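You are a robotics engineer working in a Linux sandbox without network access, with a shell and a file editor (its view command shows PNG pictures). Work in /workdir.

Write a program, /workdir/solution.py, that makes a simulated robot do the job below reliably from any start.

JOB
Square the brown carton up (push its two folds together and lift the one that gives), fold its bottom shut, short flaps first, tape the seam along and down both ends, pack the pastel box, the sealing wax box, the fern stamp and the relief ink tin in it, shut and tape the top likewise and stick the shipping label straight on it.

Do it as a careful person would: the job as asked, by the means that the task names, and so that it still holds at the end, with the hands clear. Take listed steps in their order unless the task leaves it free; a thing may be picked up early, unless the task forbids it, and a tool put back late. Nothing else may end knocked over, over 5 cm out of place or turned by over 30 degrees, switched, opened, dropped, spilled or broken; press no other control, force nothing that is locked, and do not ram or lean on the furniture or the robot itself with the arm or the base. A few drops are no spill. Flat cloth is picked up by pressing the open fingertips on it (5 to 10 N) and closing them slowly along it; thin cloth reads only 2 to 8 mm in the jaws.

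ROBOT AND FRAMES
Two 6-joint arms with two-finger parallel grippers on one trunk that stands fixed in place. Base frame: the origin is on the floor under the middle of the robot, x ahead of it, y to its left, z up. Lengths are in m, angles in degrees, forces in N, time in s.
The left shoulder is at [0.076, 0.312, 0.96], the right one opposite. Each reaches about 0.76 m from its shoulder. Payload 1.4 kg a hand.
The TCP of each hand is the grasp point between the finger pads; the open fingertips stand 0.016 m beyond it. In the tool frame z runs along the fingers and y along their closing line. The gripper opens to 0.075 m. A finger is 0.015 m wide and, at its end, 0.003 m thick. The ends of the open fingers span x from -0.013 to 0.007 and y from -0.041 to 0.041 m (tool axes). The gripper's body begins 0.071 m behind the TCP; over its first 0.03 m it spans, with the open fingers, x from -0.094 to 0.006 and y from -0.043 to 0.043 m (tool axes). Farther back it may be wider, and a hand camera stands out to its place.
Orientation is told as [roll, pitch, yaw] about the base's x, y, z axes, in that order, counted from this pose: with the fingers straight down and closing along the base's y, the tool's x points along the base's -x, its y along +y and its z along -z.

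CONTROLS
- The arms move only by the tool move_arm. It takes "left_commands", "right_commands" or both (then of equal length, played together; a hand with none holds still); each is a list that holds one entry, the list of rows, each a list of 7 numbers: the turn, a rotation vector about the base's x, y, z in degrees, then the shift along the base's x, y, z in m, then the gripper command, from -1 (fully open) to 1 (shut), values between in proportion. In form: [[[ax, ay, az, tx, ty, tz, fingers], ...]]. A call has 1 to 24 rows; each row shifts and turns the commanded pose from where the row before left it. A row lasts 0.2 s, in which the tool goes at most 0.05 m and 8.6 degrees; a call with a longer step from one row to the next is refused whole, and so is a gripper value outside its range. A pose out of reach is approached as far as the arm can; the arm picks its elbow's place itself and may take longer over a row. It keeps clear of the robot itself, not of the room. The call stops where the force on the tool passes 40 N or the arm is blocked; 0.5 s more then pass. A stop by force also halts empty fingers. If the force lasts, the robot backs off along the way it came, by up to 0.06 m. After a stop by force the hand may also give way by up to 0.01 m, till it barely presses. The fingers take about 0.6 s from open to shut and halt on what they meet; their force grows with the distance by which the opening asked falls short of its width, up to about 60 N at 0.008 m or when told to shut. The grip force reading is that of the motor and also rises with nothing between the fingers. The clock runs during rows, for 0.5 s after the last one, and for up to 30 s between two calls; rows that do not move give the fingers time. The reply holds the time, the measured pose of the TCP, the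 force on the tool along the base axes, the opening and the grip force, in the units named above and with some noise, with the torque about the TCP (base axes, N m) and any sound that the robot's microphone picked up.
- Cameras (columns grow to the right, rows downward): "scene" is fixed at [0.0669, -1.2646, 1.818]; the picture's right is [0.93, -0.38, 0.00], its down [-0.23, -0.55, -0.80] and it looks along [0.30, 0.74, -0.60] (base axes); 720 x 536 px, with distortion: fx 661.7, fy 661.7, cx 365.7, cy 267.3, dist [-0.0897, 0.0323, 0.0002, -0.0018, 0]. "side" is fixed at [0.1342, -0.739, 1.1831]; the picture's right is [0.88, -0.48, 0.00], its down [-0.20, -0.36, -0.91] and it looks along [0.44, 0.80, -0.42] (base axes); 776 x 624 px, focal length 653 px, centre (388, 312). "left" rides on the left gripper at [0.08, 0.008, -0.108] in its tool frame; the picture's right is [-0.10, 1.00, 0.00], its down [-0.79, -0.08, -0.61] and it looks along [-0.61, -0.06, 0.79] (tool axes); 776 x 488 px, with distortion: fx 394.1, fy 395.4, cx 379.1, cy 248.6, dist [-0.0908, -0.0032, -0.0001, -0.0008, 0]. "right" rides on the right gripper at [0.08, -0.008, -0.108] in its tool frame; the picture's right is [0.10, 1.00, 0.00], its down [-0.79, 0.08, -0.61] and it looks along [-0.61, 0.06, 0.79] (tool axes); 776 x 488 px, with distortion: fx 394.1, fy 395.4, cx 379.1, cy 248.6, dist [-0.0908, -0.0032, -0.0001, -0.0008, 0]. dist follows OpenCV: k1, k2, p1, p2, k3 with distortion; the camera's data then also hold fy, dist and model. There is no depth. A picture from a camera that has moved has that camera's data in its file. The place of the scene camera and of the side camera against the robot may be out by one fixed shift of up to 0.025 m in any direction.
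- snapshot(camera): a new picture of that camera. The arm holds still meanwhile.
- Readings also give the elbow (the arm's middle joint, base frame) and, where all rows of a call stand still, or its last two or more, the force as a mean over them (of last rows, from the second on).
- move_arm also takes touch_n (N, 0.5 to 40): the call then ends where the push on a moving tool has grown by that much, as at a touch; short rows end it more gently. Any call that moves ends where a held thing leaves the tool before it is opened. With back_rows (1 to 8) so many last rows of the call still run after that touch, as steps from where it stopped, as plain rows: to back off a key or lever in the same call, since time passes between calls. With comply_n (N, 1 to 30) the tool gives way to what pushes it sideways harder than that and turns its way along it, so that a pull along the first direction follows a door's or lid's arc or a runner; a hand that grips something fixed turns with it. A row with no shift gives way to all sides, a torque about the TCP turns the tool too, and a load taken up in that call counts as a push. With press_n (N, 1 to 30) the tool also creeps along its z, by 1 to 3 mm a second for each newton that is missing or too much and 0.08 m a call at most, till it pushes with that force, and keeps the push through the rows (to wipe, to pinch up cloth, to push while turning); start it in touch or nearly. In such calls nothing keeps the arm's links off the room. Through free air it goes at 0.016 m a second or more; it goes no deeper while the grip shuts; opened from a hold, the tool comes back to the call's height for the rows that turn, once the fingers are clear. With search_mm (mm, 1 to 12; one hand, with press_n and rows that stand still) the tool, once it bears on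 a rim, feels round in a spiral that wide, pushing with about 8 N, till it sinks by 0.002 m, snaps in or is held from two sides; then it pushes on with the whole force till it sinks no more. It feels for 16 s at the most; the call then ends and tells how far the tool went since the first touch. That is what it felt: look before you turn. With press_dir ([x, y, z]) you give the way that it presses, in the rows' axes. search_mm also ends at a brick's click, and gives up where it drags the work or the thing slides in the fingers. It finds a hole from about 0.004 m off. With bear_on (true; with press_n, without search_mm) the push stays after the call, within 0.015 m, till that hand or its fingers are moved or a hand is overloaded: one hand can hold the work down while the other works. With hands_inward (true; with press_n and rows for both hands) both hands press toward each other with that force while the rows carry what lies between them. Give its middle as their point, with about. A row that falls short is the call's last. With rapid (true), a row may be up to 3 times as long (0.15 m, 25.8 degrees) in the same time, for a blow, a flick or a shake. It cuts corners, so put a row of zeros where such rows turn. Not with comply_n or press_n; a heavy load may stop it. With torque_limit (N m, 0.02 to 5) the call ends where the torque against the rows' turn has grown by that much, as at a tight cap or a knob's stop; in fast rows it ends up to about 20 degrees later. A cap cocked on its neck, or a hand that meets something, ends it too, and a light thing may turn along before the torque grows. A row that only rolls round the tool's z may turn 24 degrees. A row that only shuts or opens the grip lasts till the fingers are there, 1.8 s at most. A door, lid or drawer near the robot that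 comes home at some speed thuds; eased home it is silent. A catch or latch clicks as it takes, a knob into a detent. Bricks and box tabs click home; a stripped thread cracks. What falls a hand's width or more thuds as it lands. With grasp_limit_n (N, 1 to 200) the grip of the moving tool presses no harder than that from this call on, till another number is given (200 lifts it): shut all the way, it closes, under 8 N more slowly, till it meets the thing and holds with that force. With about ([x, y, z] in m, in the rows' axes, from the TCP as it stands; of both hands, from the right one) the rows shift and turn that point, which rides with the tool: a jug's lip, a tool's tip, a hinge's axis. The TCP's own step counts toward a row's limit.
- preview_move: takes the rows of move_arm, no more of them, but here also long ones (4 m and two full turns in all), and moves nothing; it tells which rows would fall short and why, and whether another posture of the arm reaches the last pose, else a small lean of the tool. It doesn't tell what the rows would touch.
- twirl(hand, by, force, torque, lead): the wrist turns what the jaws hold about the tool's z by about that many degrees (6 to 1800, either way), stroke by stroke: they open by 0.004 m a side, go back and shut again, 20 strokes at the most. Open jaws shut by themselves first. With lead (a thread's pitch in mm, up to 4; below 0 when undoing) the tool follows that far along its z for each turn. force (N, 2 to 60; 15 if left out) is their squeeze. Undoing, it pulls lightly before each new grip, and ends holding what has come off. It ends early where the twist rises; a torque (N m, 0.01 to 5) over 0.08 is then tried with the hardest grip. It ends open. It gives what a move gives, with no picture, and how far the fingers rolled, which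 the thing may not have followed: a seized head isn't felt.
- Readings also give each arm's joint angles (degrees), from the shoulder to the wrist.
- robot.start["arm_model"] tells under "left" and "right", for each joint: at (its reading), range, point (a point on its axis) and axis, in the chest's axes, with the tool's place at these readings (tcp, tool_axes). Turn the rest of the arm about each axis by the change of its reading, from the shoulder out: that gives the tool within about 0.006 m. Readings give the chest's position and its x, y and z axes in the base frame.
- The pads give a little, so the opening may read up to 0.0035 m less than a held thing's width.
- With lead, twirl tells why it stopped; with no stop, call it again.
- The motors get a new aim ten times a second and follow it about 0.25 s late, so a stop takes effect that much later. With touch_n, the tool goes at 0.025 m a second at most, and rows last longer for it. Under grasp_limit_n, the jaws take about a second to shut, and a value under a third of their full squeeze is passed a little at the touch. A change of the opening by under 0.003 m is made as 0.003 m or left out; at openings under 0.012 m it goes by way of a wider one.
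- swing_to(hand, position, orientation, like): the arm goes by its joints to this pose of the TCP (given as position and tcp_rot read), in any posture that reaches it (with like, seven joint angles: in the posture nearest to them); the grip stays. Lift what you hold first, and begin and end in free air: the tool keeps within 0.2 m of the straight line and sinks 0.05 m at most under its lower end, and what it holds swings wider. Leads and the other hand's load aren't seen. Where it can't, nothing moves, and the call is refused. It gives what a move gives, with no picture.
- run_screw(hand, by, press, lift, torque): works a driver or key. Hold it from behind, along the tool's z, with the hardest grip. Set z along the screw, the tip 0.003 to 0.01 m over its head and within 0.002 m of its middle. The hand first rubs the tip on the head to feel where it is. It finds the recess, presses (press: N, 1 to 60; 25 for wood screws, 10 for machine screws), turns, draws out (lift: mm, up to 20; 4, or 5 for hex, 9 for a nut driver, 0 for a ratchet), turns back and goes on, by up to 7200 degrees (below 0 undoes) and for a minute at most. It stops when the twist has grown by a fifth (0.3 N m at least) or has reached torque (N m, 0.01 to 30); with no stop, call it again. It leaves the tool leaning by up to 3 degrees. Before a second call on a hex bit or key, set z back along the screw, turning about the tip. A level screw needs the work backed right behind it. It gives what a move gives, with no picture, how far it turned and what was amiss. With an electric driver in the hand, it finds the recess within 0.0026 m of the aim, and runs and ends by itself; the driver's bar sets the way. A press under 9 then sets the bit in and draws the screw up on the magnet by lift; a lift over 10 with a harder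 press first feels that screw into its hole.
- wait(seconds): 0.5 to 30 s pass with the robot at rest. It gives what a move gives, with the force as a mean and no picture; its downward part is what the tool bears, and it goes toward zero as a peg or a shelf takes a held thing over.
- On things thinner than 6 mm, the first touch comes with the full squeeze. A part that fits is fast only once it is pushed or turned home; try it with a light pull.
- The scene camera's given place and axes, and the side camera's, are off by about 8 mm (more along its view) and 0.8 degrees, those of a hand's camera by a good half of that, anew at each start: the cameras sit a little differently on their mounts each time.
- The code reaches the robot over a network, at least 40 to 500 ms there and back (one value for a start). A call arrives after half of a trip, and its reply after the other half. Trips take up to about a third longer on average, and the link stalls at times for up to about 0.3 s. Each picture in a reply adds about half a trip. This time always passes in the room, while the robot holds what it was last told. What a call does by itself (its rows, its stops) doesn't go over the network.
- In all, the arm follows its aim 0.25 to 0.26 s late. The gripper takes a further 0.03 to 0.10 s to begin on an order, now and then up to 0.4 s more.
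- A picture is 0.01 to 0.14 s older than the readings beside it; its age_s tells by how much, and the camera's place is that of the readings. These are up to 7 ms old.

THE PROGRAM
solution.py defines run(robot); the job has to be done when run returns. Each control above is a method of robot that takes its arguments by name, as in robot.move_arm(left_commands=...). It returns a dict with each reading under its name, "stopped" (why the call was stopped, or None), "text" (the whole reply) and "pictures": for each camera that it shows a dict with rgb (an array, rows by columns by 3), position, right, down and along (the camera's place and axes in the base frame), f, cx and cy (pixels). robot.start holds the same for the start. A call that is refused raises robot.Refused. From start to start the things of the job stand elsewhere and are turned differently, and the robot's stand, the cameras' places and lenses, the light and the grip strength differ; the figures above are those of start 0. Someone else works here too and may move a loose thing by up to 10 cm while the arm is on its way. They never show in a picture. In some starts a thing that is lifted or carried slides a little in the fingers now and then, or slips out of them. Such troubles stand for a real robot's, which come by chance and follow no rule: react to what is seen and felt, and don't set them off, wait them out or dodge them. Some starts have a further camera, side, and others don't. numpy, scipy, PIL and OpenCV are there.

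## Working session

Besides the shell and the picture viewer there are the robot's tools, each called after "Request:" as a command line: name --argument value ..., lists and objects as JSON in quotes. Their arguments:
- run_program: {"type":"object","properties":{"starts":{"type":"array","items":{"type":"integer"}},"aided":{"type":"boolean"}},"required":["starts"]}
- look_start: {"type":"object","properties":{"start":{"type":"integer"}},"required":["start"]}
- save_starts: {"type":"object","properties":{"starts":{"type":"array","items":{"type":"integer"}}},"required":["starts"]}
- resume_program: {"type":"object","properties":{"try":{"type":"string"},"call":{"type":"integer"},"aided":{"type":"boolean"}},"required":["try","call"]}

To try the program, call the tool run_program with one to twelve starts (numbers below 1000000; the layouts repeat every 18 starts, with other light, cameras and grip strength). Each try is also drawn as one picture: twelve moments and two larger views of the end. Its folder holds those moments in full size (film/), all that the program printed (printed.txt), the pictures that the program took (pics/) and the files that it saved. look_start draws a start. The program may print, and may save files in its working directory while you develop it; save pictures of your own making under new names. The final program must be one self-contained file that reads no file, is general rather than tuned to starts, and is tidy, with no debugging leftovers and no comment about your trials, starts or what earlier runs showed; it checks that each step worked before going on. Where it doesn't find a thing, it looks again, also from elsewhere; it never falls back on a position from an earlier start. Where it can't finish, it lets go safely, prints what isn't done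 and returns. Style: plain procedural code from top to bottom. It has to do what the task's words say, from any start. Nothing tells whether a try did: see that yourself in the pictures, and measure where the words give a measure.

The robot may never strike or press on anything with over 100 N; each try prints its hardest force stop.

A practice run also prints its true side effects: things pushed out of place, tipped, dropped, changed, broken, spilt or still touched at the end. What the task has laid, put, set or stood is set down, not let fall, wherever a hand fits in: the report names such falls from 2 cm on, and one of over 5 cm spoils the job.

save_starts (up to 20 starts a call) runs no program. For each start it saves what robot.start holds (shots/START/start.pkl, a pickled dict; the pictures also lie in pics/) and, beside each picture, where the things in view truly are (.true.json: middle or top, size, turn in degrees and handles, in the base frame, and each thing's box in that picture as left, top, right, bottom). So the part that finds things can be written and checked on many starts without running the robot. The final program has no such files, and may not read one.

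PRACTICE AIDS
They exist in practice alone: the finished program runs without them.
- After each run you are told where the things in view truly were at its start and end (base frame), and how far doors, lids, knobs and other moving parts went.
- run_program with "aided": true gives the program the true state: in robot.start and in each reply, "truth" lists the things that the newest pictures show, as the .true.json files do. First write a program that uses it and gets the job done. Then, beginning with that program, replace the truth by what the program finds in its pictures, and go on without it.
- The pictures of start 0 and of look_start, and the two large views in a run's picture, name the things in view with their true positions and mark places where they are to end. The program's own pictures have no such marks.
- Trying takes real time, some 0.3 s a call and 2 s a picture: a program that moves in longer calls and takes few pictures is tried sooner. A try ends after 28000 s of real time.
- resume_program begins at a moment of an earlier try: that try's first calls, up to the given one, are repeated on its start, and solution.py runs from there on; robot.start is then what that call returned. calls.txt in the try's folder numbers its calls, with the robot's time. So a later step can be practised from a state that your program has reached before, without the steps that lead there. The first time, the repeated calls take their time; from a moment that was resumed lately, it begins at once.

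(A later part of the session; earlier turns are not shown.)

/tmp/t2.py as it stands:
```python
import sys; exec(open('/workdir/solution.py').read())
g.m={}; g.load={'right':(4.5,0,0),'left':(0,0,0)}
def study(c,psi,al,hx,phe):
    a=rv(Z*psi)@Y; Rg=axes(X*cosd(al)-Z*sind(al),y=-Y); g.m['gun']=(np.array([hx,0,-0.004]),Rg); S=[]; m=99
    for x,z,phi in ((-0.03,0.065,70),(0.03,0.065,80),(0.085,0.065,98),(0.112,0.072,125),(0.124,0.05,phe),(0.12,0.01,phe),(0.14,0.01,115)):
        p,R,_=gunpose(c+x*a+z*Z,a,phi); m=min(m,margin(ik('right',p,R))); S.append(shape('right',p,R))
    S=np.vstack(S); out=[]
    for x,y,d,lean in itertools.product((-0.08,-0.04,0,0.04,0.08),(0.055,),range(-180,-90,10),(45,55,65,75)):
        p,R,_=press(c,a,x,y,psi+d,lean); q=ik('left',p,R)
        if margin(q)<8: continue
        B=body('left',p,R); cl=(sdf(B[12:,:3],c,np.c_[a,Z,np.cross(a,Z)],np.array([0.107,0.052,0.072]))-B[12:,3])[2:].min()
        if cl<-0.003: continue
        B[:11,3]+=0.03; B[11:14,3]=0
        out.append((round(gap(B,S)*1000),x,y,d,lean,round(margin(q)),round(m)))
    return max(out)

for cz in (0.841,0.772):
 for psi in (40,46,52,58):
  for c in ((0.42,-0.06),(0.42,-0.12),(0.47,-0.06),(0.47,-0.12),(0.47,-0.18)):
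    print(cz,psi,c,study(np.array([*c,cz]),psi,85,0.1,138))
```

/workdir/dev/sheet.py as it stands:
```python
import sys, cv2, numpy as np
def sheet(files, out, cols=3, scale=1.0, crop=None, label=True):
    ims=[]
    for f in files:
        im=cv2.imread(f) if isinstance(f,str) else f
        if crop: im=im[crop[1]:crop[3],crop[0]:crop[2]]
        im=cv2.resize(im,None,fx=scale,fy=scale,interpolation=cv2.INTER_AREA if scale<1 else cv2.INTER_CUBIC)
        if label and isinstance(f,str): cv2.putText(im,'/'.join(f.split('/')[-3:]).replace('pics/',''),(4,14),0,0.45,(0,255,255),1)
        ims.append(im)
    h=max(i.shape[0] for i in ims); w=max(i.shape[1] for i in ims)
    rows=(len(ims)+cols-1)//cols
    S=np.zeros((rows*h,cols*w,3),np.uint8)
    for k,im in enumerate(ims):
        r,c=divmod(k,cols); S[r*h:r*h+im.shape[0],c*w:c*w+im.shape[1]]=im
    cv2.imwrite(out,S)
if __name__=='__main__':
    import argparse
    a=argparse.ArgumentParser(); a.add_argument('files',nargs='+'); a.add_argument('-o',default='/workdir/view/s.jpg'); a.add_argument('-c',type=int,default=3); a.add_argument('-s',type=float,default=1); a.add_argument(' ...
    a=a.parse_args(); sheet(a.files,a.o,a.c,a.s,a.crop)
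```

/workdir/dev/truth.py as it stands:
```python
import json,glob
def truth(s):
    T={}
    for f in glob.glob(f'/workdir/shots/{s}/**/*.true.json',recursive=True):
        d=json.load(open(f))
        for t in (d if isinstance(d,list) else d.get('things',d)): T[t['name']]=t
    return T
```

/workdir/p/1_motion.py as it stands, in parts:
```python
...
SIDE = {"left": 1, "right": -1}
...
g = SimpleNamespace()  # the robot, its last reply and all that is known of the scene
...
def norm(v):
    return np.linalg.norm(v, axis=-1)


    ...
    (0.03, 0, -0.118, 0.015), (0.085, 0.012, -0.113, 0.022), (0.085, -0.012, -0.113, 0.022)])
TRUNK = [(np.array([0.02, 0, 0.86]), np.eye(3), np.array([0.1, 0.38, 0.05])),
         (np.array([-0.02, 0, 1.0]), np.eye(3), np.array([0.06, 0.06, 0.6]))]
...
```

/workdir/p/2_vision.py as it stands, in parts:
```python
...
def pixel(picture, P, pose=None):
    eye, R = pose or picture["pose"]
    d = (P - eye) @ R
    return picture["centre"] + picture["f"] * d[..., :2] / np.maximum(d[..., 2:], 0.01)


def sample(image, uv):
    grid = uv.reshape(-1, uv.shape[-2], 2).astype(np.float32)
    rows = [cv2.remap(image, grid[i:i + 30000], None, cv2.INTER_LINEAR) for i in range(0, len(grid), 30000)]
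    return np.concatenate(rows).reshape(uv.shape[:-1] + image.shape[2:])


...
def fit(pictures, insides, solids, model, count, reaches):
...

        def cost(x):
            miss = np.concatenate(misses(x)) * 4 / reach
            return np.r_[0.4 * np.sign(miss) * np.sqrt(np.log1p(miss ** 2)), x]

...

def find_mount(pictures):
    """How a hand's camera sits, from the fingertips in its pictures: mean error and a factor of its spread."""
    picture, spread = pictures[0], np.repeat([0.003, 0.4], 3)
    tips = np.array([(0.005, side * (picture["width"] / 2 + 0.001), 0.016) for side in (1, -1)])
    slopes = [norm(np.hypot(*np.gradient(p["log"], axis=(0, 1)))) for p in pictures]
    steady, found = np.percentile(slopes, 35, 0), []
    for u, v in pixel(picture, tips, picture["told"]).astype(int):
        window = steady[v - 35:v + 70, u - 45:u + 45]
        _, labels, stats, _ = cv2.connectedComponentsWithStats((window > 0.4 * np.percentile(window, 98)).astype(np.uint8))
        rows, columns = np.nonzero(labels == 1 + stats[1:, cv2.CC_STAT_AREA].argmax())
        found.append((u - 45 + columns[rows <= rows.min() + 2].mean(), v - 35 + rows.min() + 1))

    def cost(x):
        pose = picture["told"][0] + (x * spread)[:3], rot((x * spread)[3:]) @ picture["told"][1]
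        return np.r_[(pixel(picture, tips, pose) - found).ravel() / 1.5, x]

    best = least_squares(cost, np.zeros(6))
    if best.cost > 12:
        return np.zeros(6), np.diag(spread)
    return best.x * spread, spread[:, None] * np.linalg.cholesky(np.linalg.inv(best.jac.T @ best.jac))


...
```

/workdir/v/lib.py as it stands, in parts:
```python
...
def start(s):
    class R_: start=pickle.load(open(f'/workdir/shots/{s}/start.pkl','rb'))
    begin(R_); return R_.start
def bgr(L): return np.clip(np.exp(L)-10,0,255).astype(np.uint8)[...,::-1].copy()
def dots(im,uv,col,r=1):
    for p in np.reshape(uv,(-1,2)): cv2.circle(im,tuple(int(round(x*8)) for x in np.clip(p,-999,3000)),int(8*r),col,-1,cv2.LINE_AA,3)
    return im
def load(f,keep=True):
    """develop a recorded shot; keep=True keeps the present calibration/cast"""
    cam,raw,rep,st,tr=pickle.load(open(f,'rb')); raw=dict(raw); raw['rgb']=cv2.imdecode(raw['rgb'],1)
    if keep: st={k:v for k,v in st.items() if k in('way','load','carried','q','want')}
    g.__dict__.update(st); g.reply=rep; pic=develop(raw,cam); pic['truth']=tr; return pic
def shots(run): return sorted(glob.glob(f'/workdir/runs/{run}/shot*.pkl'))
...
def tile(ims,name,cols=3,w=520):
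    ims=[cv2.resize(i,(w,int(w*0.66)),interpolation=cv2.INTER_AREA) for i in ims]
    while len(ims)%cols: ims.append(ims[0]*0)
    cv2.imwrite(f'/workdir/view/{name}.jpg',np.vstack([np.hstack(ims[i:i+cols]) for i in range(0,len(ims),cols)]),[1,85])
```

View /workdir/view/cal.jpg

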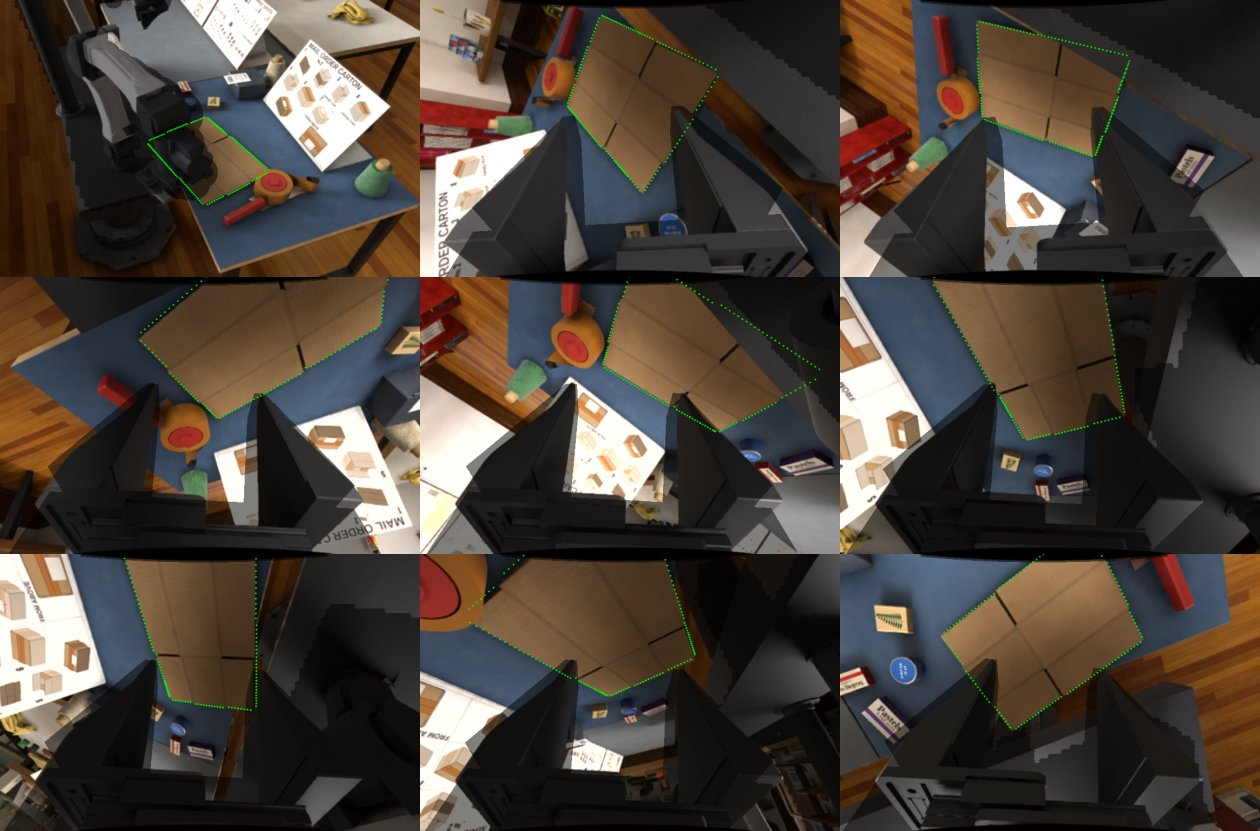

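View /workdir/view/tips.jpg

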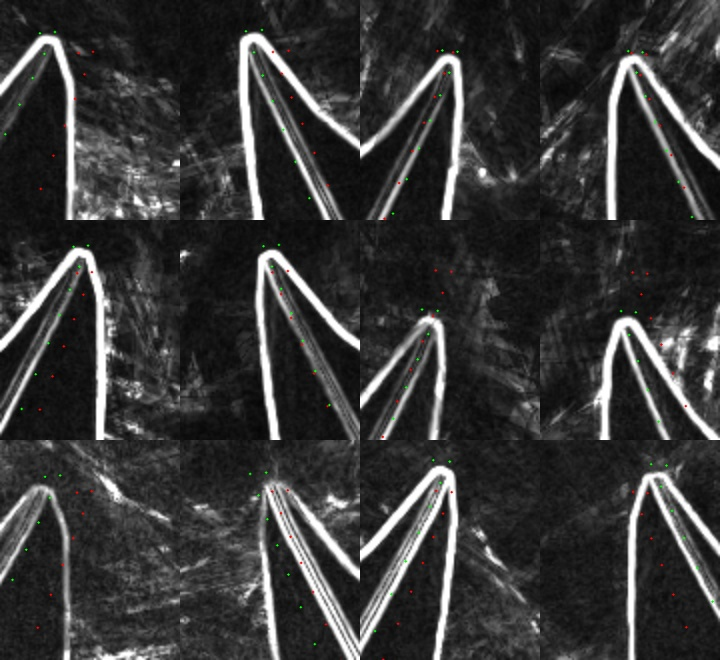

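```bash
cd /workdir; sed -i 's/window > 0.4 \* np.percentile(window, 98)/window > 0.3 * np.percentile(window, 95)/' p/2_vision.py; cat > /tmp/a.py <<'E'
exec(open('/workdir/v/lib.py').read())
for run in ('066_start18','066_start26','066_start27','066_start31'):
    start(0); pics=[load(f) for f in shots(run)]
    print([(find_mount([p for p in pics if p['hand']==h])[0][:3]*1000).round(1) for h in SIDE])
run='066_start27'; start(0); g.arm,g.scene_error,g.carton,g.cast=pickle.load(open(f'/tmp/cal_{run}.pkl','rb')); pics=[load(f) for f in shots(run)]
ims=[]
for i in (0,3,8,11):
    p=pics[i]; im=bgr(p['log']+0.4)
    for x,z,c in ((0.14,0.90,(0,255,0)),(0.16,0.90,(0,0,255)),(0.16,0.88,(255,0,255)),(0.14,0.88,(0,255,255))): dots(im,pixel(p,np.array([(x,y,z) for y in np.arange(-0.5,0.51,0.02)])),c,1.5)
    ims.append(im)
tile(ims,'cal',2,640)
E
python3 /tmp/a.py
```

```text
[array([-6.7,  4.8,  2.2]), array([-0.5,  0.2, -0.5])]
[array([-5.1,  0.7, -1.7]), array([0., 0., 0.])]
[array([0., 0., 0.]), array([-9.4, -0.6,  4.1])]
[array([-4.2, -3.8,  6.3]), array([0., 0., 0.])]
```

View /workdir/view/cal.jpg

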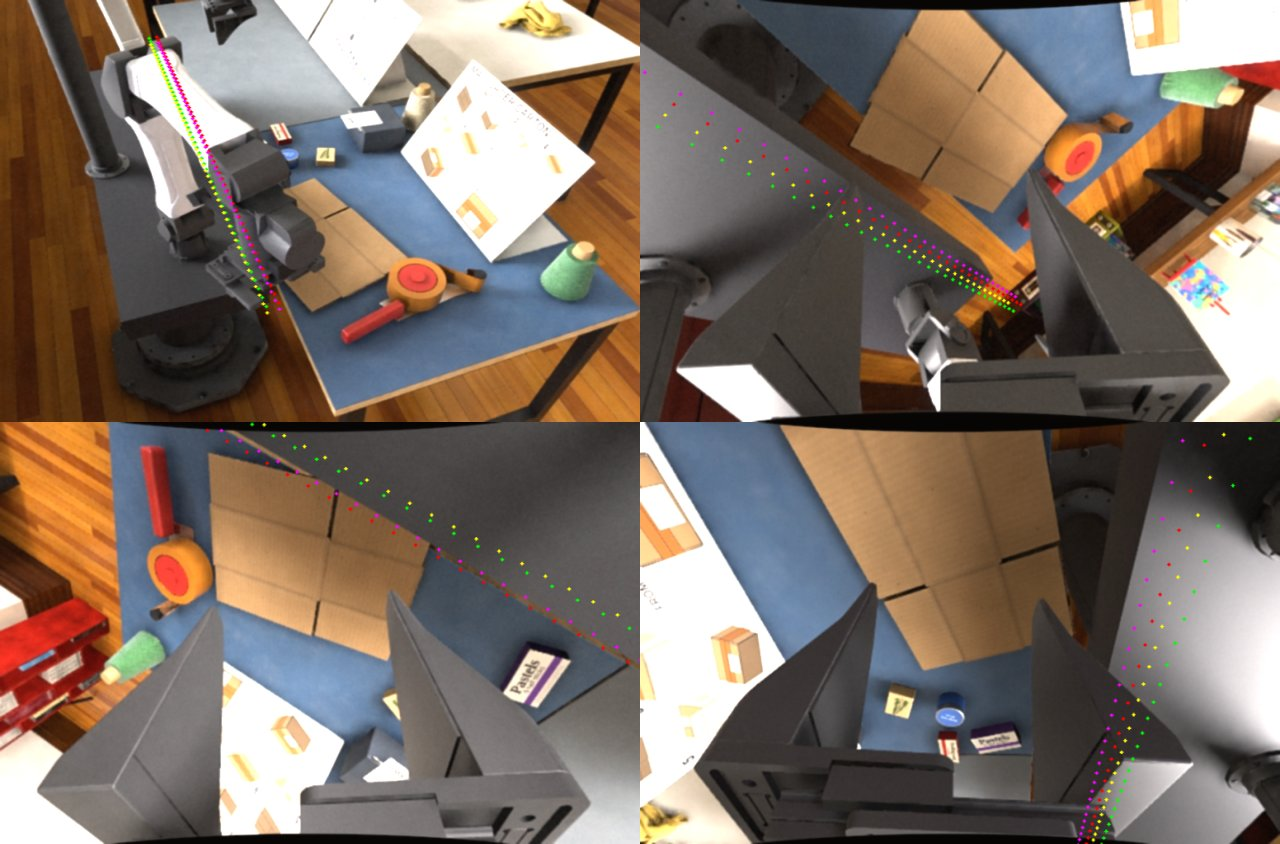

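```bash
cd /workdir; cat > /tmp/a.py <<'E'
exec(open('/workdir/v/lib.py').read())
start(0); pics=[load(f) for f in shots('066_start18')]; p=[p for p in pics if p['hand']=='right'][0]; w=p['width']/2; eye,R=p['told']
for s,pts in ((-1,[((885-720,118),0),((0,303),0),((915-720,122),1),((920-720,215),1),((906-720,435),1)]),(1,[((1282-1080,122),0),((358,295),0),((1247-1080,125),1),((1225-1080,205),1),((1232-1080,435),1)])):
    o=pixel(p,np.array([[0.007,s*w,0.016]]),p['told'])[0].astype(int)-[45,25]
    for uv,k in pts:
        d=R@np.r_[(o+np.array(uv)/4-0.5-p['centre'])/p['f'],1]; t=((0.005,s*w)[k]-eye[k])/d[k]; P=eye+t*d; print(s,k,(np.array([P[0],s*P[1]-w,P[2]])*1000).round(1))
E
python3 /tmp/a.py
```

```text
-1 0 [ 5.   2.2 16.4]
-1 0 [  5.    8.9 -14.7]
-1 1 [ 3.   0.  19.5]
-1 1 [-8.1  0.  19.1]
-1 1 [-27.8   0.    6.3]
1 0 [ 5.   2.6 16.5]
1 0 [  5.   10.6 -10.3]
1 1 [ 2.9  0.  18.8]
1 1 [-7.   0.  18.2]
1 1 [-20.4   0.   -3.2]
```

```bash
cd /workdir; python3 - <<'E'
s=open('p/2_vision.py').read()
a=s.index('def find_mount'); b=s.index('    def cost(x):\n        pose = picture["told"]')
s=s[:a]+'''def find_mount(pictures):
    """How a hand's camera sits, from the fingertips in its pictures: mean error and a factor of its spread."""
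    picture, spread = pictures[0], np.repeat([0.003, 0.4], 3)
    steady = np.percentile([norm(np.hypot(*np.gradient(p["log"], axis=(0, 1)))) for p in pictures], 35, 0)
    steady = cv2.GaussianBlur(np.sqrt(steady).astype(np.float32), (0, 0), 0.8)
    corners = np.array([(0.005, 0.0085, -0.007), (0.005, 0.0024, 0.0155), (0.003, 0, 0.017), (-0.009, 0, 0.016)])
    rim = np.vstack([np.linspace(a, b, 12) for a, b in zip(corners, corners[1:])]) + picture["width"] / 2 * Y
    shifts = np.array(list(itertools.product(np.arange(-30, 30.1, 0.5), repeat=2)))
    tips, found = rim[18] * [[1, 1, 1], [1, -1, 1]], []
    for side in (1, -1):
        uv = pixel(picture, rim * [1, side, 1], picture["told"])
        found.append(uv[18] + shifts[sample(steady, uv + shifts[:, None]).sum(1).argmax()])

'''+s[b:]
open('p/2_vision.py','w').write(s)
s=open('p/1_motion.py').read()
s=s.replace("(np.array([0.02, 0, 0.86]), np.eye(3), np.array([0.1, 0.38, 0.05]))","(np.array([0.02, 0, 0.86]), np.eye(3), np.array([0.142, 0.42, 0.034]))")
open('p/1_motion.py','w').write(s)
E
python3 v/t2.py 066_start18 066_start26 066_start27
```

```text
[array([-6. ,  5.2,  1.3]), array([ 0.7, -0.1, -1.7])]
066_start18 17 s
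[138 163 121 110 133 159 127 118 146 119 134 116 122 124 162 134  98 138]
[137 155 114 110 130 155 125 116 145 115 133 116 121  91 160 133  82 137]
left [-0.4 -0.3  0.2  2.3 -1.3 -1.1] [10.  2. -7.] [0.07 0.16 0.15] [-6.6  5.6 -0.3] [-0.1  0.5 -0.2]
right [-0.6  0.6  0.3 -2.7  0.8 -2.6] [-9. 11.  3.] [0.07 0.11 0.15] [ 2.5 -0.5 -3.3] [-0.1 -0.2  0. ]
scene [-0.004 -0.026  0.008 -0.171 -0.274 -0.023] carton [  0.515  -0.127 -21.408] {'centre': [0.54, -0.063, 0.722], 'yaw': -111.0}
[array([-3.7,  1. , -3.4]), array([5.2, 1.4, 5.2])]
066_start26 17 s
[149 137 148 120 120 145 132  88 158 128 161 114 133 116  94 126 147 149]
[149 137 143 120 113 141 131  84 158 125 143 112 128 114  89 125 147 149]
left [-0.1  0.3  0.6  2.6  1.9  1. ] [11. -4.  1.] [0.06 0.17 0.15] [-1.7  1.2 -6.1] [ 0.  -0.2 -0.1]
right [ 0.1  0.1 -0.4  3.4 -0.5  2.3] [13. -2. -3.] [0.04 0.14 0.15] [6.8 1.6 5.2] [ 0.1 -0.3 -0. ]
scene [ 0.013 -0.013 -0.01  -0.799  0.436 -0.753] carton [ 0.497 -0.149 26.768] {'centre': [0.467, -0.087, 0.722], 'yaw': -63.0}
[array([-8.3,  3.3,  8.4]), array([-6.9, -0.7,  1.9])]
066_start27 16 s
[ 80 127 138 126 133  89 130 131  96  75  63  95  93 103  99 113  87  79]
[ 75 119 128 113 129  86 127 118  92  56  38  94  90  93  84 112  86  74]
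left [-0.4  0.5  0.4  0.4 -1.5 -0.5] [ 3.  2. -1.] [0.07 0.14 0.17] [-7.2  3.2  7.2] [-0.2 -0.2 -0.4]
right [ 0.3 -0.  -0.6  0.5  1.1 -0.7] [-1.  5. -4.] [0.09 0.15 0.16] [-5.8 -0.9  1. ] [ 0.  -0.5  0. ]
scene [ 0.001 -0.016  0.002 -0.051 -0.4   -0.487] carton [ 0.313 -0.243 13.4  ] {'centre': [0.3, -0.177, 0.722], 'yaw': -76.0}
```

View /workdir/view/tips.jpg

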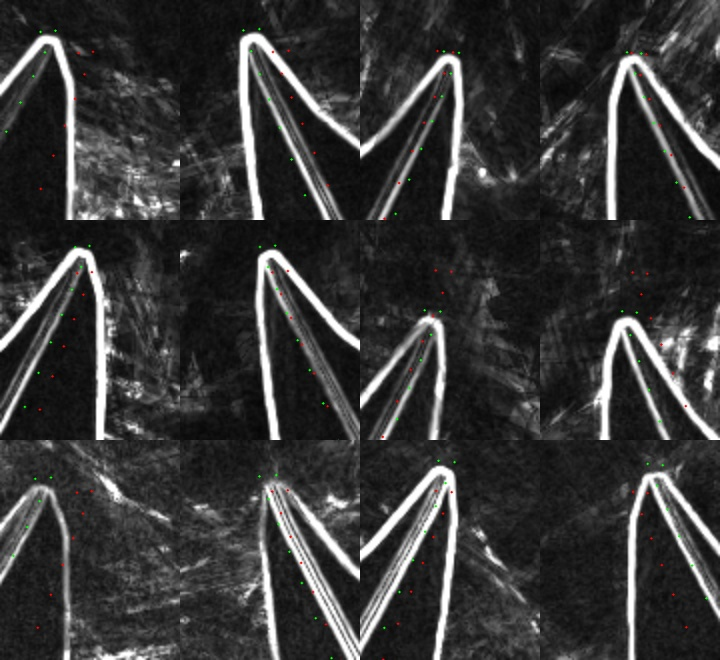

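```bash
cd /workdir; cat dev/m2.py | sed -n 1,75p; grep -n "^def " dev/lib1.py
```

```text
def arc(B,u,th,r=0.14): return B+r*cosd(th)*u+(0.0035+r*sind(th))*Z
def square():
    A,B,u,v=carton()
    RR=axes(-Z*cosd(30)-u*sind(30)+0.1*v,y=-u)
    RL=axes(-Z*cosd(20)+v*sind(20)+0.15*u,y=v)
    E=A+0.105*u-0.121*v
    pl=tip(E-0.015*v,RL); pr=tip(B+0.16*u-0.09*v,RR)
    go(left=[(pl+0.14*Z,RL),(pl+0.025*Z,RL)],right=[(pr+0.14*Z,RR),(pr+0.025*Z,RR)],grip={'left':1,'right':1})
    go(left=(pl-0.002*Z,RL),right=(pr-0.003*Z,RR),step=0.006)
    dl=meas('left')[0][2]-pl[2]; dr=meas('right')[0][2]-pr[2]; pl=pl+dl*Z; log(dl,dr)
    go(left=(pl+0.006*Z,RL),right=(pr+(dr+0.02)*Z,RR)); settle('left')
    for d in (0.006,0.012,0.018,0.025):
        go(left=(pl+0.006*Z+d*v,RL),step=0.003); settle('left')
    go(left=(pl-0.002*Z+0.027*v,RL),step=0.002); angles(); log('height',meas('left')[0][2]-pl[2])
    pl=meas('left')[0]
    go(left=(pl-0.006*Z,RL,-10*Z),n=5)
    A,B,u,v=carton(); B=B-0.104*v+dr*Z
    go(right=(tip(B+0.15*u+0.002*Z,RR),RR),step=0.006); settle('right')
    go(right=(tip(B+0.13*u+0.001*Z,RR),RR),step=0.004)
    go(right=(tip(B+0.13*u+0.001*Z,RR),RR,-3*u),n=4)
    E=pl+0.016*RL[:,2]; R1=RL; R2=RR
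    def C(th):
        R=rv(-u*np.clip(th-60,0,40)*0.4)@R2; return tip(arc(B,u,th,0.135)-np.interp(th,(120,150),(0.008,-0.002))*Z,R),R
    for ths in ((6,),(14,24),(40,60,80),(95,110,125)):
        RL=rv(u*min(16,ths[0]*0.7))@R1; pl=tip(E,RL)
        go(right=[(*C(th),-(3 if th<30 else 1)*u) for th in ths],left=[(pl-0.006*Z,RL,-10*Z)]*len(ths),step=0.008); angles()
    go(left=[(pl+0.005*Z-0.005*v,RL),(pl+0.04*Z-0.07*v-0.05*u,RL)],step=0.02); angles()
    for th in (140,152):
        go(right=(*C(th),-2*Z),step=0.008); angles()
    go(right=[C(th) for th in (135,120,105,90,75)],step=0.015); angles()
    go(right=(g.want['right'][0]+0.04*Z,g.want['right'][1]),step=0.02); angles()
def box():
    o,R,th=state(); return o+R@[0.07*cosd(th),0,0.07*sind(th)],R,th
def both(f): return dict(left=f(1),right=f(-1))
def standup(c1,psi1):
    o,R,th=state(); c=box()[0]; u=unit(R[:,0]*[1,1,0]); psi0=np.degrees(np.arctan2(u[0],-u[1]))
    def at(k,lift=0,back=0):
        u=rv(Z*(psi0+(psi1-psi0)*min(1,1.5*k)))@-Y; R=rv(-u*90*k)@np.c_[u,np.cross(Z,u),Z]
        m=c+(c1-c)*k; m[2]=0.72+0.122*sind(90*k)+0.0735*cosd(90*k)+lift
        slack=s0*max(0,1-k*4)-s1*max(0,k*4-3); Rt=rv(-X*slack)@axes(Y*cosd(a)+X*sind(a),y=Z)
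        return m+R@(np.array([0.07*cosd(th)+x,-0.122+0.016,0.0718])-back*(Y+0.7*X)),R@Rt
    C=[]
    for a in (20,30,40,50,60,68):
      for x in (-0.04,-0.02,0.0):
        for s0 in (0,6,12,18):
          for s1 in (0,6,12):
            C.append((min(8,*[margin(ik('left',*p)) for p in (at(0,0,0.055),at(0),at(0.5,0.012),at(0.75,0.012),at(1,0.012),at(1,0,0.05))])-0.2*(s0+s1)-abs(a-40)*0.02,a,x,s0,s1))
    log(max(C)); _,a,x,s0,s1=max(C)
    go(right=(np.array([0.34,-0.34,0.98]),rpy([0,-20,0])),grip={'right':1},joint=True)
    go(left=at(0,0,0.055),grip={'left':-0.3},joint=True); settle('left',tol=0.003)
    go(left=at(0),step=0.015); angles()
    go(grip={'left':1},n=4); angles()
    if g.r['left_grip_width']<0.0003: log('empty?')
    for ks in ((0.1,0.2,0.33),(0.5,0.66),(0.8,0.9,1)):
        go(left=[at(k,0.012) for k in ks],step=0.025,turn=6); angles()
    go(left=at(1,-0.002),step=0.005); angles()
    go(grip={'left':-0.3},n=4); angles()
    go(left=at(1,0,0.05)); angles()
def upright():
    c,R,th=box(); up=R[:,1]*np.sign(R[2,1]); a=unit(-R[:,0]*[1,1,0]); a=a*np.sign(a[1])
    return c,a,np.cross(a,Z),th
def fit(h,f,cands,obst,w=0,need=0.012):
    """f(*cand) -> list of poses; best candidate by reach and clearance"""
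    H=hull(w); H=H[H[:,2]<-0.015]; out=[]
    for c in cands:
        ps=f(*c); m=min(margin(ik(h,*p[:2])) for p in ps)
        if m<0: out.append((m-100,m,0,c)); continue
        cl=min(sdf(p[0]+H@p[1].T,*b).min() for p,B in zip(ps,obst if isinstance(obst[0],list) else [obst]*len(ps)) for b in B)
        out.append((min(m,10)+min(cl,need)*1000+0.01*m+10*cl,m,cl,c))
    o=max(out); log('  fit',h,f'{o[1]:.0f} {o[2]*1000:.0f}',o[3]); return o[3]
def leaning(az,lean,roll):
    """tool pointing toward azimuth az, lean from the vertical; roll 0: camera underneath"""
    return rv(Z*az)@rv(-Y*lean)@R0@rv(-Z*roll)
import itertools
from scipy.spatial import cKDTree
8:def rpy(r): return Ro.from_euler('xyz', r, degrees=True).as_matrix() @ R0
9:def torpy(R): return Ro.from_matrix(R @ R0).as_euler('xyz', degrees=True)
10:def rv(v): return cv2.Rodrigues(np.radians(np.asarray(v,float)))[0]
11:def torv(R): return Ro.from_matrix(R).as_rotvec(degrees=True)
12:def unit(v): v=np.asarray(v,float); return v/np.linalg.norm(v)
13:def sind(a): return np.sin(np.radians(a))
14:def cosd(a): return np.cos(np.radians(a))
15:def axes(z, x=None, y=None):
20:def ik(hand, p, R):
39:def chain(hand,q):
45:def fk(hand,q): return chain(hand,q)[:2]
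46:def torque(hand,q,F,at):
48:def margin(q): return min((q-LOW).min(),(HIGH-q).min(),(q[2]-44)*0.7)
51:def log(*a): print(*[{k:v for k,v in x.items() if k in('centre','yaw','tilt','foot_top_z')}.values() if isinstance(x,dict) else x for x in a],file=g.logf,flush=True)
52:def begin(robot):
68:def meas(h): return np.array(g.r[h+'_position']), rpy(g.r[h+'_tcp_rot'])
69:def joints(h): return np.delete(g.r[h+'_joint angles'],2)
70:def aim(h,p,R,F):
76:def show(h,tag=''):
79:def send(poses,grips,**kw):
98:def go(left=None,right=None,step=0.04,turn=7.,pad=0,joint=False,grip={},n=1,**kw):
123:def ints(v): return ','.join(str(int(round(x))) for x in v)
124:def brief(h):
127:def settle(*hands,tol=0.0015,tries=3):
135:def T(name):
138:def angles():
141:def snap(*cams):
144:def tip(p,R): return np.array(p)-0.016*R[:,2]
145:def look(eye,target,off=24,roll=0):
148:def best(h,cands,need=12):
151:def parts(th):
155:def state():
169:def angles():
171:def carton():
174:def hull(w=0,dense=False):
185:def force(h):
190:def sdf(P,c,R,half):
192:def panels(o,R,th=90,fl={}):
201:def run(robot):
```

```bash
cd /workdir; sed -n 75,110p dev/m2.py; echo ---m6; grep -n "^def " dev/m6.py dev/m3.py dev/m5.py; awk '/^def flapstand/{p=1} p' dev/m6.py | tail -32; echo ---m7; cat dev/m7.py
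```

```text
from scipy.spatial import cKDTree
def fold(kind,angs,M,end='b',shorts=80,far='right',dry=None):
    c,a,f,th=upright() if dry is None else dry; Rc=np.c_[-a,-Z if end=='b' else Z,f if end=='b' else -f]; o=c-0.07*Rc[:,2]; P={}
    w=0.045 if kind=='short' else 0; DENSE=hull(w,True)-[0,0,0.016]; psi=np.degrees(np.arctan2(f[1],f[0]))
    out={1:a,-1:-a} if kind=='short' else {1:-f,-1:f} if far=='right' else {1:f,-1:-f}
    half,hc=(0.1068,0.0467) if kind=='short' else (0.0718,0.0507); rad=0.053
    def push(s,ang,gap=0,up=0,F=0):
        r=Z*cosd(ang)-out[s]*sind(ang); n=out[s]*cosd(ang)+Z*sind(ang); az,l0,l1,roll=P[s]; R=leaning(az+psi,np.interp(ang,(45,140),(l0,l1)),roll)
        d=DENSE@R.T; off=0.00175-(d[(d@r<0.0712-rad)&(d@r>-rad)]@n).min()
        return tip(c+hc*Z+half*out[s]+rad*r+(off+gap)*n+up*Z,R),R,-F*n
    top=max(angs); probe=(0,45,90,top)
    for s,h in ((1,'left'),(-1,'right')):
        def F(*k):
            P[s]=k; return [push(s,0,0.02,0.02)]+[push(s,an) for an in probe]
        def B(an):
            fl=dict(l=an,r=an) if kind=='short' else dict(l=shorts,r=shorts,f=an,b=an)
            return [b for k,b in panels(o,Rc,90,{k+end:v for k,v in fl.items()}).items() if k[0] not in 'lr' or len(k)>2 or kind=='long']+[(c+0.1*Z-s*0.11*a,np.c_[a,f,Z],np.array([0.1,0.2,0.3]))]
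        if kind=='short': C=[(-s*90,l,m,0) for l in (35,45,55) for m in (25,30,35,40)]
        else: C=[(-s*az,l,l,r) for az in ((50,60,70) if out[s]@f<0 else (80,90,100)) for l in (40,50,60) for r in range(-90,91,30)]
        P[s]=fit(h,F,C,[B(an) for an in (0,)+probe],w)
    if dry: return
    go(**both(lambda s:[push(s,0,0.02,0.03),push(s,0,0.012)]),grip={'left':1-w/0.0375,'right':1-w/0.0375},joint=True); settle('left','right',tol=0.003); angles()
    last=0
    for an,m in zip(angs,M):
        k=max(1,int(abs(an-last)/10))
        go(**both(lambda s:[push(s,x,F=m*min(1,x/20)/rad) for x in np.linspace(last,an,k+1)[1:]]),step=0.008,n=2); angles(); last=an
        if abs(g.th-90)>25: raise Fail('sheared')
        if an==top: snap('side')
    go(**both(lambda s:push(s,last,0.01,0.03)),step=0.02); angles()
    go(**both(lambda s:push(s,45,0.02,0.05)),step=0.02)
def main():
    square()
    standup(np.array([0.458,-0.05,0]),-3)
    fold('short',(10,20,40,60,80,100,120,100,80,55,90,120,120,120,120,120,100,80,55,100,140,115,90,70),(.4,.45,.45,.45,.45,.45,.45,.25,.1,0,.3,.45,.45,.45,.45,.45,.25,.1,0,.3,.45,.25,.1,0))
    fold('long',(10,20,40,60,80,90,100,80,60,45),(.4,.45,.5,.5,.5,.5,.5,.25,.1,0))
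    snap('scene')
---m6
dev/m6.py:3:def body(h,p,R):
dev/m6.py:6:def gap(A,B): return (np.linalg.norm(A[:,None,:3]-B[None,:,:3],axis=2)-A[:,None,3]-B[None,:,3]).min()
dev/m6.py:7:def obstacles():
dev/m6.py:9:def shape(h,p,R):
dev/m6.py:14:def travel(grip={},**T):
dev/m6.py:30:def pinch(s,Q,psi,pitch,beta,rho,yaw,F=0,gap=0):
dev/m6.py:34:def carry(stations,F=6):
dev/m6.py:61:def tumble(c,psi,h0,c1,psi1,h1,q,top):
dev/m6.py:68:def standup(c1,psi1):
dev/m6.py:71:def flapstand(c1,psi1,dry=None,foot=0.122):
dev/m3.py:2:def grips(w): return {'left':1-w/0.0375,'right':1-w/0.0375}
dev/m3.py:3:def swing(hinge,out,pose,width,goal,rad=0.056,bias=lambda s,an:0,ahead=11):
dev/m3.py:28:def shortfold():
dev/m3.py:38:def longfold():
dev/m5.py:1:def azimuth(v): return np.degrees(np.arctan2(v[1],v[0]))
dev/m5.py:2:def press(c,a,x,y,az,lean,F=0*Z,up=0):
dev/m5.py:4:def longfold():
dev/m5.py:12:def pivot(goal):
dev/m5.py:25:def takegun():
dev/m5.py:32:def togun():
dev/m5.py:36:def tape():
dev/m5.py:60:def roll(P,a,phi,n=0*Z,N=0,step=0.006,n_=1,**kw):
dev/m5.py:63:def angles():
def flapstand(c1,psi1,dry=None,foot=0.122):
    c,R,th=box() if dry is None else dry; u=unit(R[:,0]*[1,1,0]); psi0=np.degrees(np.arctan2(u[0],-u[1]))
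    def at(k,lift=0,back=0):
        u=rv(Z*(psi0+(psi1-psi0)*min(1,1.5*k)))@-Y; R=rv(-u*90*k)@np.c_[u,np.cross(Z,u),Z]
        m=c+(c1-c)*k; m[2]=0.72+foot*sind(90*k)+0.0735*cosd(90*k)+lift
        slack=s0*max(0,1-k*4)-s1*max(0,k*4-3); Rt=rv(-X*slack)@axes(Y*cosd(a)+X*sind(a),y=Z)
        return m+R@(np.array([0.07*cosd(th)+x,-0.122+0.016,0.0718])-back*(Y+0.7*X)),R@Rt
    C=[]
    for a,x,s0,s1 in itertools.product((30,40,50,55),(-0.085,-0.06,-0.03,0),(0,6,12,18),(0,6,12)):
        C.append((min(10,*[margin(ik('left',*p)) for p in (at(0,0,0.055),at(0),at(0.5,0.012),at(0.75,0.012),at(1,0.012),at(1,0,0.05))])-0.2*(s0+s1)-abs(a-40)*0.02+10*x,a,x,s0,s1))
    if dry: return max(C)
    log(max(C)); _,a,x,s0,s1=max(C)
    travel(right=(np.array([0.34,-0.34,0.98]),rpy([0,-20,0])),grip={'right':1})
    travel(left=at(0,0,0.055),grip={'left':-0.3}); settle('left',tol=0.003)
    go(left=at(0),step=0.015); angles()
    go(grip={'left':1},n=4); angles()
    if g.r['left_grip_width']<0.0003: log('empty?')
    for ks in ((0.1,0.2,0.33),(0.5,0.66),(0.8,0.9,1)):
        go(left=[at(k,0.012) for k in ks],step=0.025,turn=6); angles()
    go(left=at(1,-0.002),step=0.005); angles()
    go(grip={'left':-0.3},n=4); angles()
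    go(left=at(1,0,0.05)); angles()
---m7
def swing(hinge,out,pose,width,goal,rad=0.057,ahead=11):
    """both hands push a flap each, with the shut fingertips or with the pad of the outer finger"""
    def normal(s,an): return out(s,an)*cosd(an)+Z*sind(an)
    def local(s,R,w,an): return np.array([np.clip(-0.03*normal(s,an)@R[:,0],-0.012,0.007),round(R[:,1]@out(s,0))*w/2,0.016])
    def at(s,an,w,gap=0,up=0,F=0):
        r=Z*cosd(an)-out(s,an)*sind(an); n=normal(s,an); R=pose(s,an)
        gap+=0.02*max(0,R[:,2]@n)
        return hinge(s)+rad*r+(0.00175+gap)*n+up*Z-R@local(s,R,w[s],an),R,-F*n
    def jaws(w): return {h:1-w[s]/0.0375 for h,s in SIDE.items()}
    w=width(0)
    if g.m.get('dry'):
        for an in (0,30,60,90,120,150):
            if an<goal+10: print(an,[(round(margin(ik(h,*at(s,an,width(an),0,0.04*(an==0))[:2]))),ints(ik(h,*at(s,an,width(an))[:2]))) for h,s in SIDE.items()],round(1000*gap(*[body(h,*at(s,an,width(an))[:2]) for h,s in SIDE.items()])))
        raise Fail('dry')
    travel(**both(lambda s:at(s,0,w,0.015,0.04)),grip=jaws(w)); settle('left','right',tol=0.003)
    go(**both(lambda s:at(s,0,w,0.012)),step=0.01); settle('left','right',tol=0.003); angles()
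    go(**both(lambda s:at(s,5,w,F=3)),step=0.006); angles()
    last={1:0,-1:0}
    for i in range(24):
        A={}; F={}
        for h,s in SIDE.items():
            p,R=meas(h); d=p+R@local(s,R,g.r[h+'_grip_width'],last[s])-hinge(s); o=out(s,30)
            A[s]=np.degrees(np.arctan2(-d@o,d[2]))+2; F[s]=np.clip(-force(h)@(o*cosd(A[s])+Z*sind(A[s])),2,11)
        log('      est',ints(A.values()),ints(F.values()))
        if min(A.values())>goal-7 or (min(A.values())>125 and all(A[s]-last[s]<1.5 for s in A)): break
        step=ahead*(1 if min(A.values())<40 else 1.5)
        B={s:min(goal,A[s]+step,min(A.values())+step+8) for s in A}; w=width(min(A.values()))
        go(**both(lambda s:at(s,B[s],w,F=F[s]*np.interp(A[s]-last[s],(3,step),(1.1,0.85)))),step=0.008,n=2,grip=jaws(w)); angles(); last=A
        if abs(g.th-90)>25: raise Fail('sheared')
    else: raise Fail('flap stuck')
    return at,w
def shortfold():
    c,a,f,th=upright(); o,Rc,th=state(); e=unit(Rc@parts(th)['right'][1]*[1,1,0]); e*=np.sign(e@f); m=np.cross(Z,e)
    out=lambda s,an:s*unit(a+(m-a)*np.clip(1-an/40,0,1))
    def pose(s,an):
        mm=s*out(s,an); ee=np.cross(mm,Z); lean=np.interp(an,(20,90),(42,28))
        return rv(-s*Z*np.interp(an,(60,115),(0,50)))@rv(-s*ee*np.interp(an,(0,60,115),(8,16,4)))@axes(-Z*cosd(lean)+ee*sind(lean),y=mm)
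    at,w=swing(lambda s:c+0.0467*Z+s*0.1068*a+0.012*e,out,pose,lambda an:dict.fromkeys((1,-1),np.interp(an,(45,65,95),(0.05,0.04,0))),152)
    g.r=g.robot.wait(seconds=15); angles()
    go(**both(lambda s:at(s,110,w,up=0.045)),step=0.02); angles()
    go(**both(lambda s:(at(s,110,w,up=0.11)[0]+s*0.02*a,leaning(-s*60,50,0)))); angles()
def longfold():
    c,a,f,th=upright(); off=0.008
    def pose(s,an):
        if s<0: return leaning(azimuth(f),58,0)
        return rv(a*np.interp(an,(0,50,90),(8,20,12)))@leaning(azimuth(-a),52,0)
    at,w=swing(lambda s:c+0.0507*Z+s*0.0718*f+s*off*a,lambda s,an:s*f,pose,lambda an:{1:np.interp(an,(10,40,60),(0.045,0.032,0.02)),-1:np.interp(an,(40,70),(0.06,0.01))},84,0.059)
    g.r=g.robot.wait(seconds=8); angles()
    go(**{h:[(meas(h)[0]+up*Z+s*0.2*up*f,g.want[h][1]) for up in (0.01,0.07)] for h,s in SIDE.items()},step=0.015); angles()

def turn(c1,psi1):
    c,a,f,th=upright(); psi0=azimuth(f); o,R,th=state(); P=panels(o,R,th,g.fl); H=hull(0.03); C=[]
    def at(k,side,x,lean,back=0,lift=0):
        psi=psi0+(psi1-psi0)*k; m=c+(c1-c)*k; m[2]=c[2]; R=leaning(psi-90,lean,0)
        return m+rv(Z*psi)@[side*0.0718,x,0.106+lift]-back*unit(R[:,2]-Z),R
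    for k in itertools.product((1,-1),(-0.03,0,0.03),(30,40,50)):
        p,R=at(0,*k); d=min(sdf(p+H@R.T,*b).min() for n,b in P.items() if n[0] in 'lr')
        C.append((min(15,*[margin(ik('left',*at(s,*k,b))) for s in (0,0.5,1) for b in (0,0.05)])+min(d,0.015)*2000-abs(k[1])*30,k))
    log(max(C)); k=max(C)[1]
    travel(left=at(0,*k,0.05),grip={'left':0}); settle('left',tol=0.003)
    go(left=at(0,*k),step=0.015); go(grip={'left':1},n=4); angles()
    go(left=[at(s,*k,0,0.006) for s in (0,0.25,0.5,0.75,1)],step=0.02,turn=5); angles()
    go(left=at(1,*k),n=2); go(grip={'left':0},n=4); go(left=at(1,*k,0.06)); angles()
def shut():
    c,a,f,th=upright(); az=azimuth(-a)
    def L(an,F,up=0):
        w=np.interp(an,(45,70),(0.07,0.044)); return dict(left=press(c,a,0.04,0,az,48,-F*Z,(0.0718-w/2)/np.tan(np.radians(an))+up),grip={'left':1-w/0.0375})
    travel(**L(45,0,0.035)); settle('left',tol=0.003)
    for an,F in ((50,2),(62,5),(75,8),(90,10),(90,11)): go(**L(an,F),step=0.008,n=3); angles()
def gunlying():
    c=[t for t in g.r.get('truth',[]) if t['name']=='red tape gun']
    if not c and 'park' in g.m: return g.m['park']
    if not c:
        c=[dict(yaw=7,handles=[[0.496,-0.437,0.749]])]
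    c=c[0]; gx=rv(Z*c['yaw'])@X; H=np.array(c['handles'][0]); log('gun',c['yaw'],H)
    return H-0.06*gx,np.c_[gx,np.cross(Z,gx),Z]
def takegun():
    go(right=([0.42,-0.43,0.88],rpy([0,-10,0])),grip={'right':-0.6},joint=True)
    o,M=gunlying(); grasp(o,M,65,1,0.09)
    M1=rv(Z*62); o1=o+M@HUB-M1@HUB-0.10*X+0.01*Y
    go(right=[held(o+0.02*Z,M),held(o1+0.02*Z,M1),held(o1,M1)],step=0.015,turn=5); release(); g.m['park']=(o1,M1)
    o,M=gunlying(); grasp(o,M,80,-1,0.10); g.m['park']=(o,M)
    go(right=held(o+0.12*Z,M),step=0.02)

def togun():
    c,a,f,th=upright()
    go(right=gunpose(c-0.16*a+0.05*Z-0.04*f,a,56),joint=True,step=0.03,turn=6); rol()
    roll(c-0.135*a,a,52,step=0.015)
def tape():
    c,a,f,th=upright(); hold0=g.want['left']; k=azimuth(f)
    def on(x,z,phi,n=0*Z,N=0,**kw): roll(c+x*a+z*Z,a,phi,n,N,**kw)
    on(-0.119,0,52,a,2,step=0.004,left=(*hold0[:2],-11*Z-2*a))
    on(-0.119,0,52,a,4.5,n_=3,left=(*hold0[:2],-12*Z-4*a))
    on(-0.119,0.02,52,a,4.5); on(-0.119,0.036,52,a,4.5)
    on(-0.122,0.04,52,a,0,n_=3,left=hold0)
    on(-0.128,0.06,58); on(-0.116,0.075,64); on(-0.086,0.074,70)
    on(-0.084,0.064,70,-Z,2); on(-0.08,0.063,70,-Z,5)
    on(-0.03,0.063,70,-Z,5)
    az=azimuth(hold0[1][:,2])
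    go(left=[press(c,a,0.04,0,az,48,up=0.005),press(c,a,0.05,0.01,az,52,up=0.03)]); angles()
    go(left=press(c,a,0.05,0.06,k-146,72,up=0.03),grip={'left':1}); angles()
    L=lambda F,up=0:press(c,a,0.045,0.053,k-146,72,F,up)
    go(left=L(0*Z,0.012)); settle('left',tol=0.003); go(left=L(-8*Z),n=4); angles()
    for x,phi in ((0.03,82),(0.082,98)): on(x,0.063,phi,-Z,5)
    on(0.085,0.065,100,-Z,0,n_=3)
    on(0.095,0.074,115); on(0.116,0.072,132); snap('scene'); on(0.129,0.055,145); on(0.128,0.032,147); snap('side')
    on(0.119,0.028,147,-a,2,left=L(-10*Z+2*a)); on(0.119,0.025,147,-a,4.5,n_=3,left=L(-11*Z+4*a))
    on(0.119,0.002,147,-a,4.5)
    on(0.122,0.0,147,-a,0,n_=3,left=L(-9*Z))
    on(0.129,0.0,135); on(0.131,0.0,125); on(0.133,0.0,115); snap('side')
    on(0.15,0.0,115); on(0.15,0.09,115,step=0.015)
    go(left=L(0*Z,0.005),n=3); go(left=press(c,a,0.08,0.12,k-146,65,up=0.06)); on(0,0.13,80,step=0.03); snap('left')
def gundown():
    o,M=g.m['park']; g.m['bias']=np.zeros(3)
    c,a,f,th=upright(); go(right=gunpose(c-0.16*a-0.06*f+0.11*Z,a,72),step=0.03,turn=6)
    go(right=held(o+0.11*Z,M),joint=True,step=0.03,turn=6); go(right=held(o+0.02*Z,M),step=0.025); go(right=held(o-0.002*Z,M),step=0.006); release()
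def tips(h,P,n,beta,pitch,rho,F=0,gap=0):
    """n: outward normal of the wall"""
    s=SIDE[h]; r=np.cross(s*n,Z)*cosd(pitch)-Z*sind(pitch); z=-n*cosd(beta)+r*sind(beta)
    R=axes(z,x=-n*sind(beta)-r*cosd(beta))@rv(s*rho*Z); m=-n@R
    return P+gap*n-R@[np.clip(m[0]*0.03,-0.012,0.007),0.003*np.clip(m[1]*4,-1,1),0.016],R,-F*n
```

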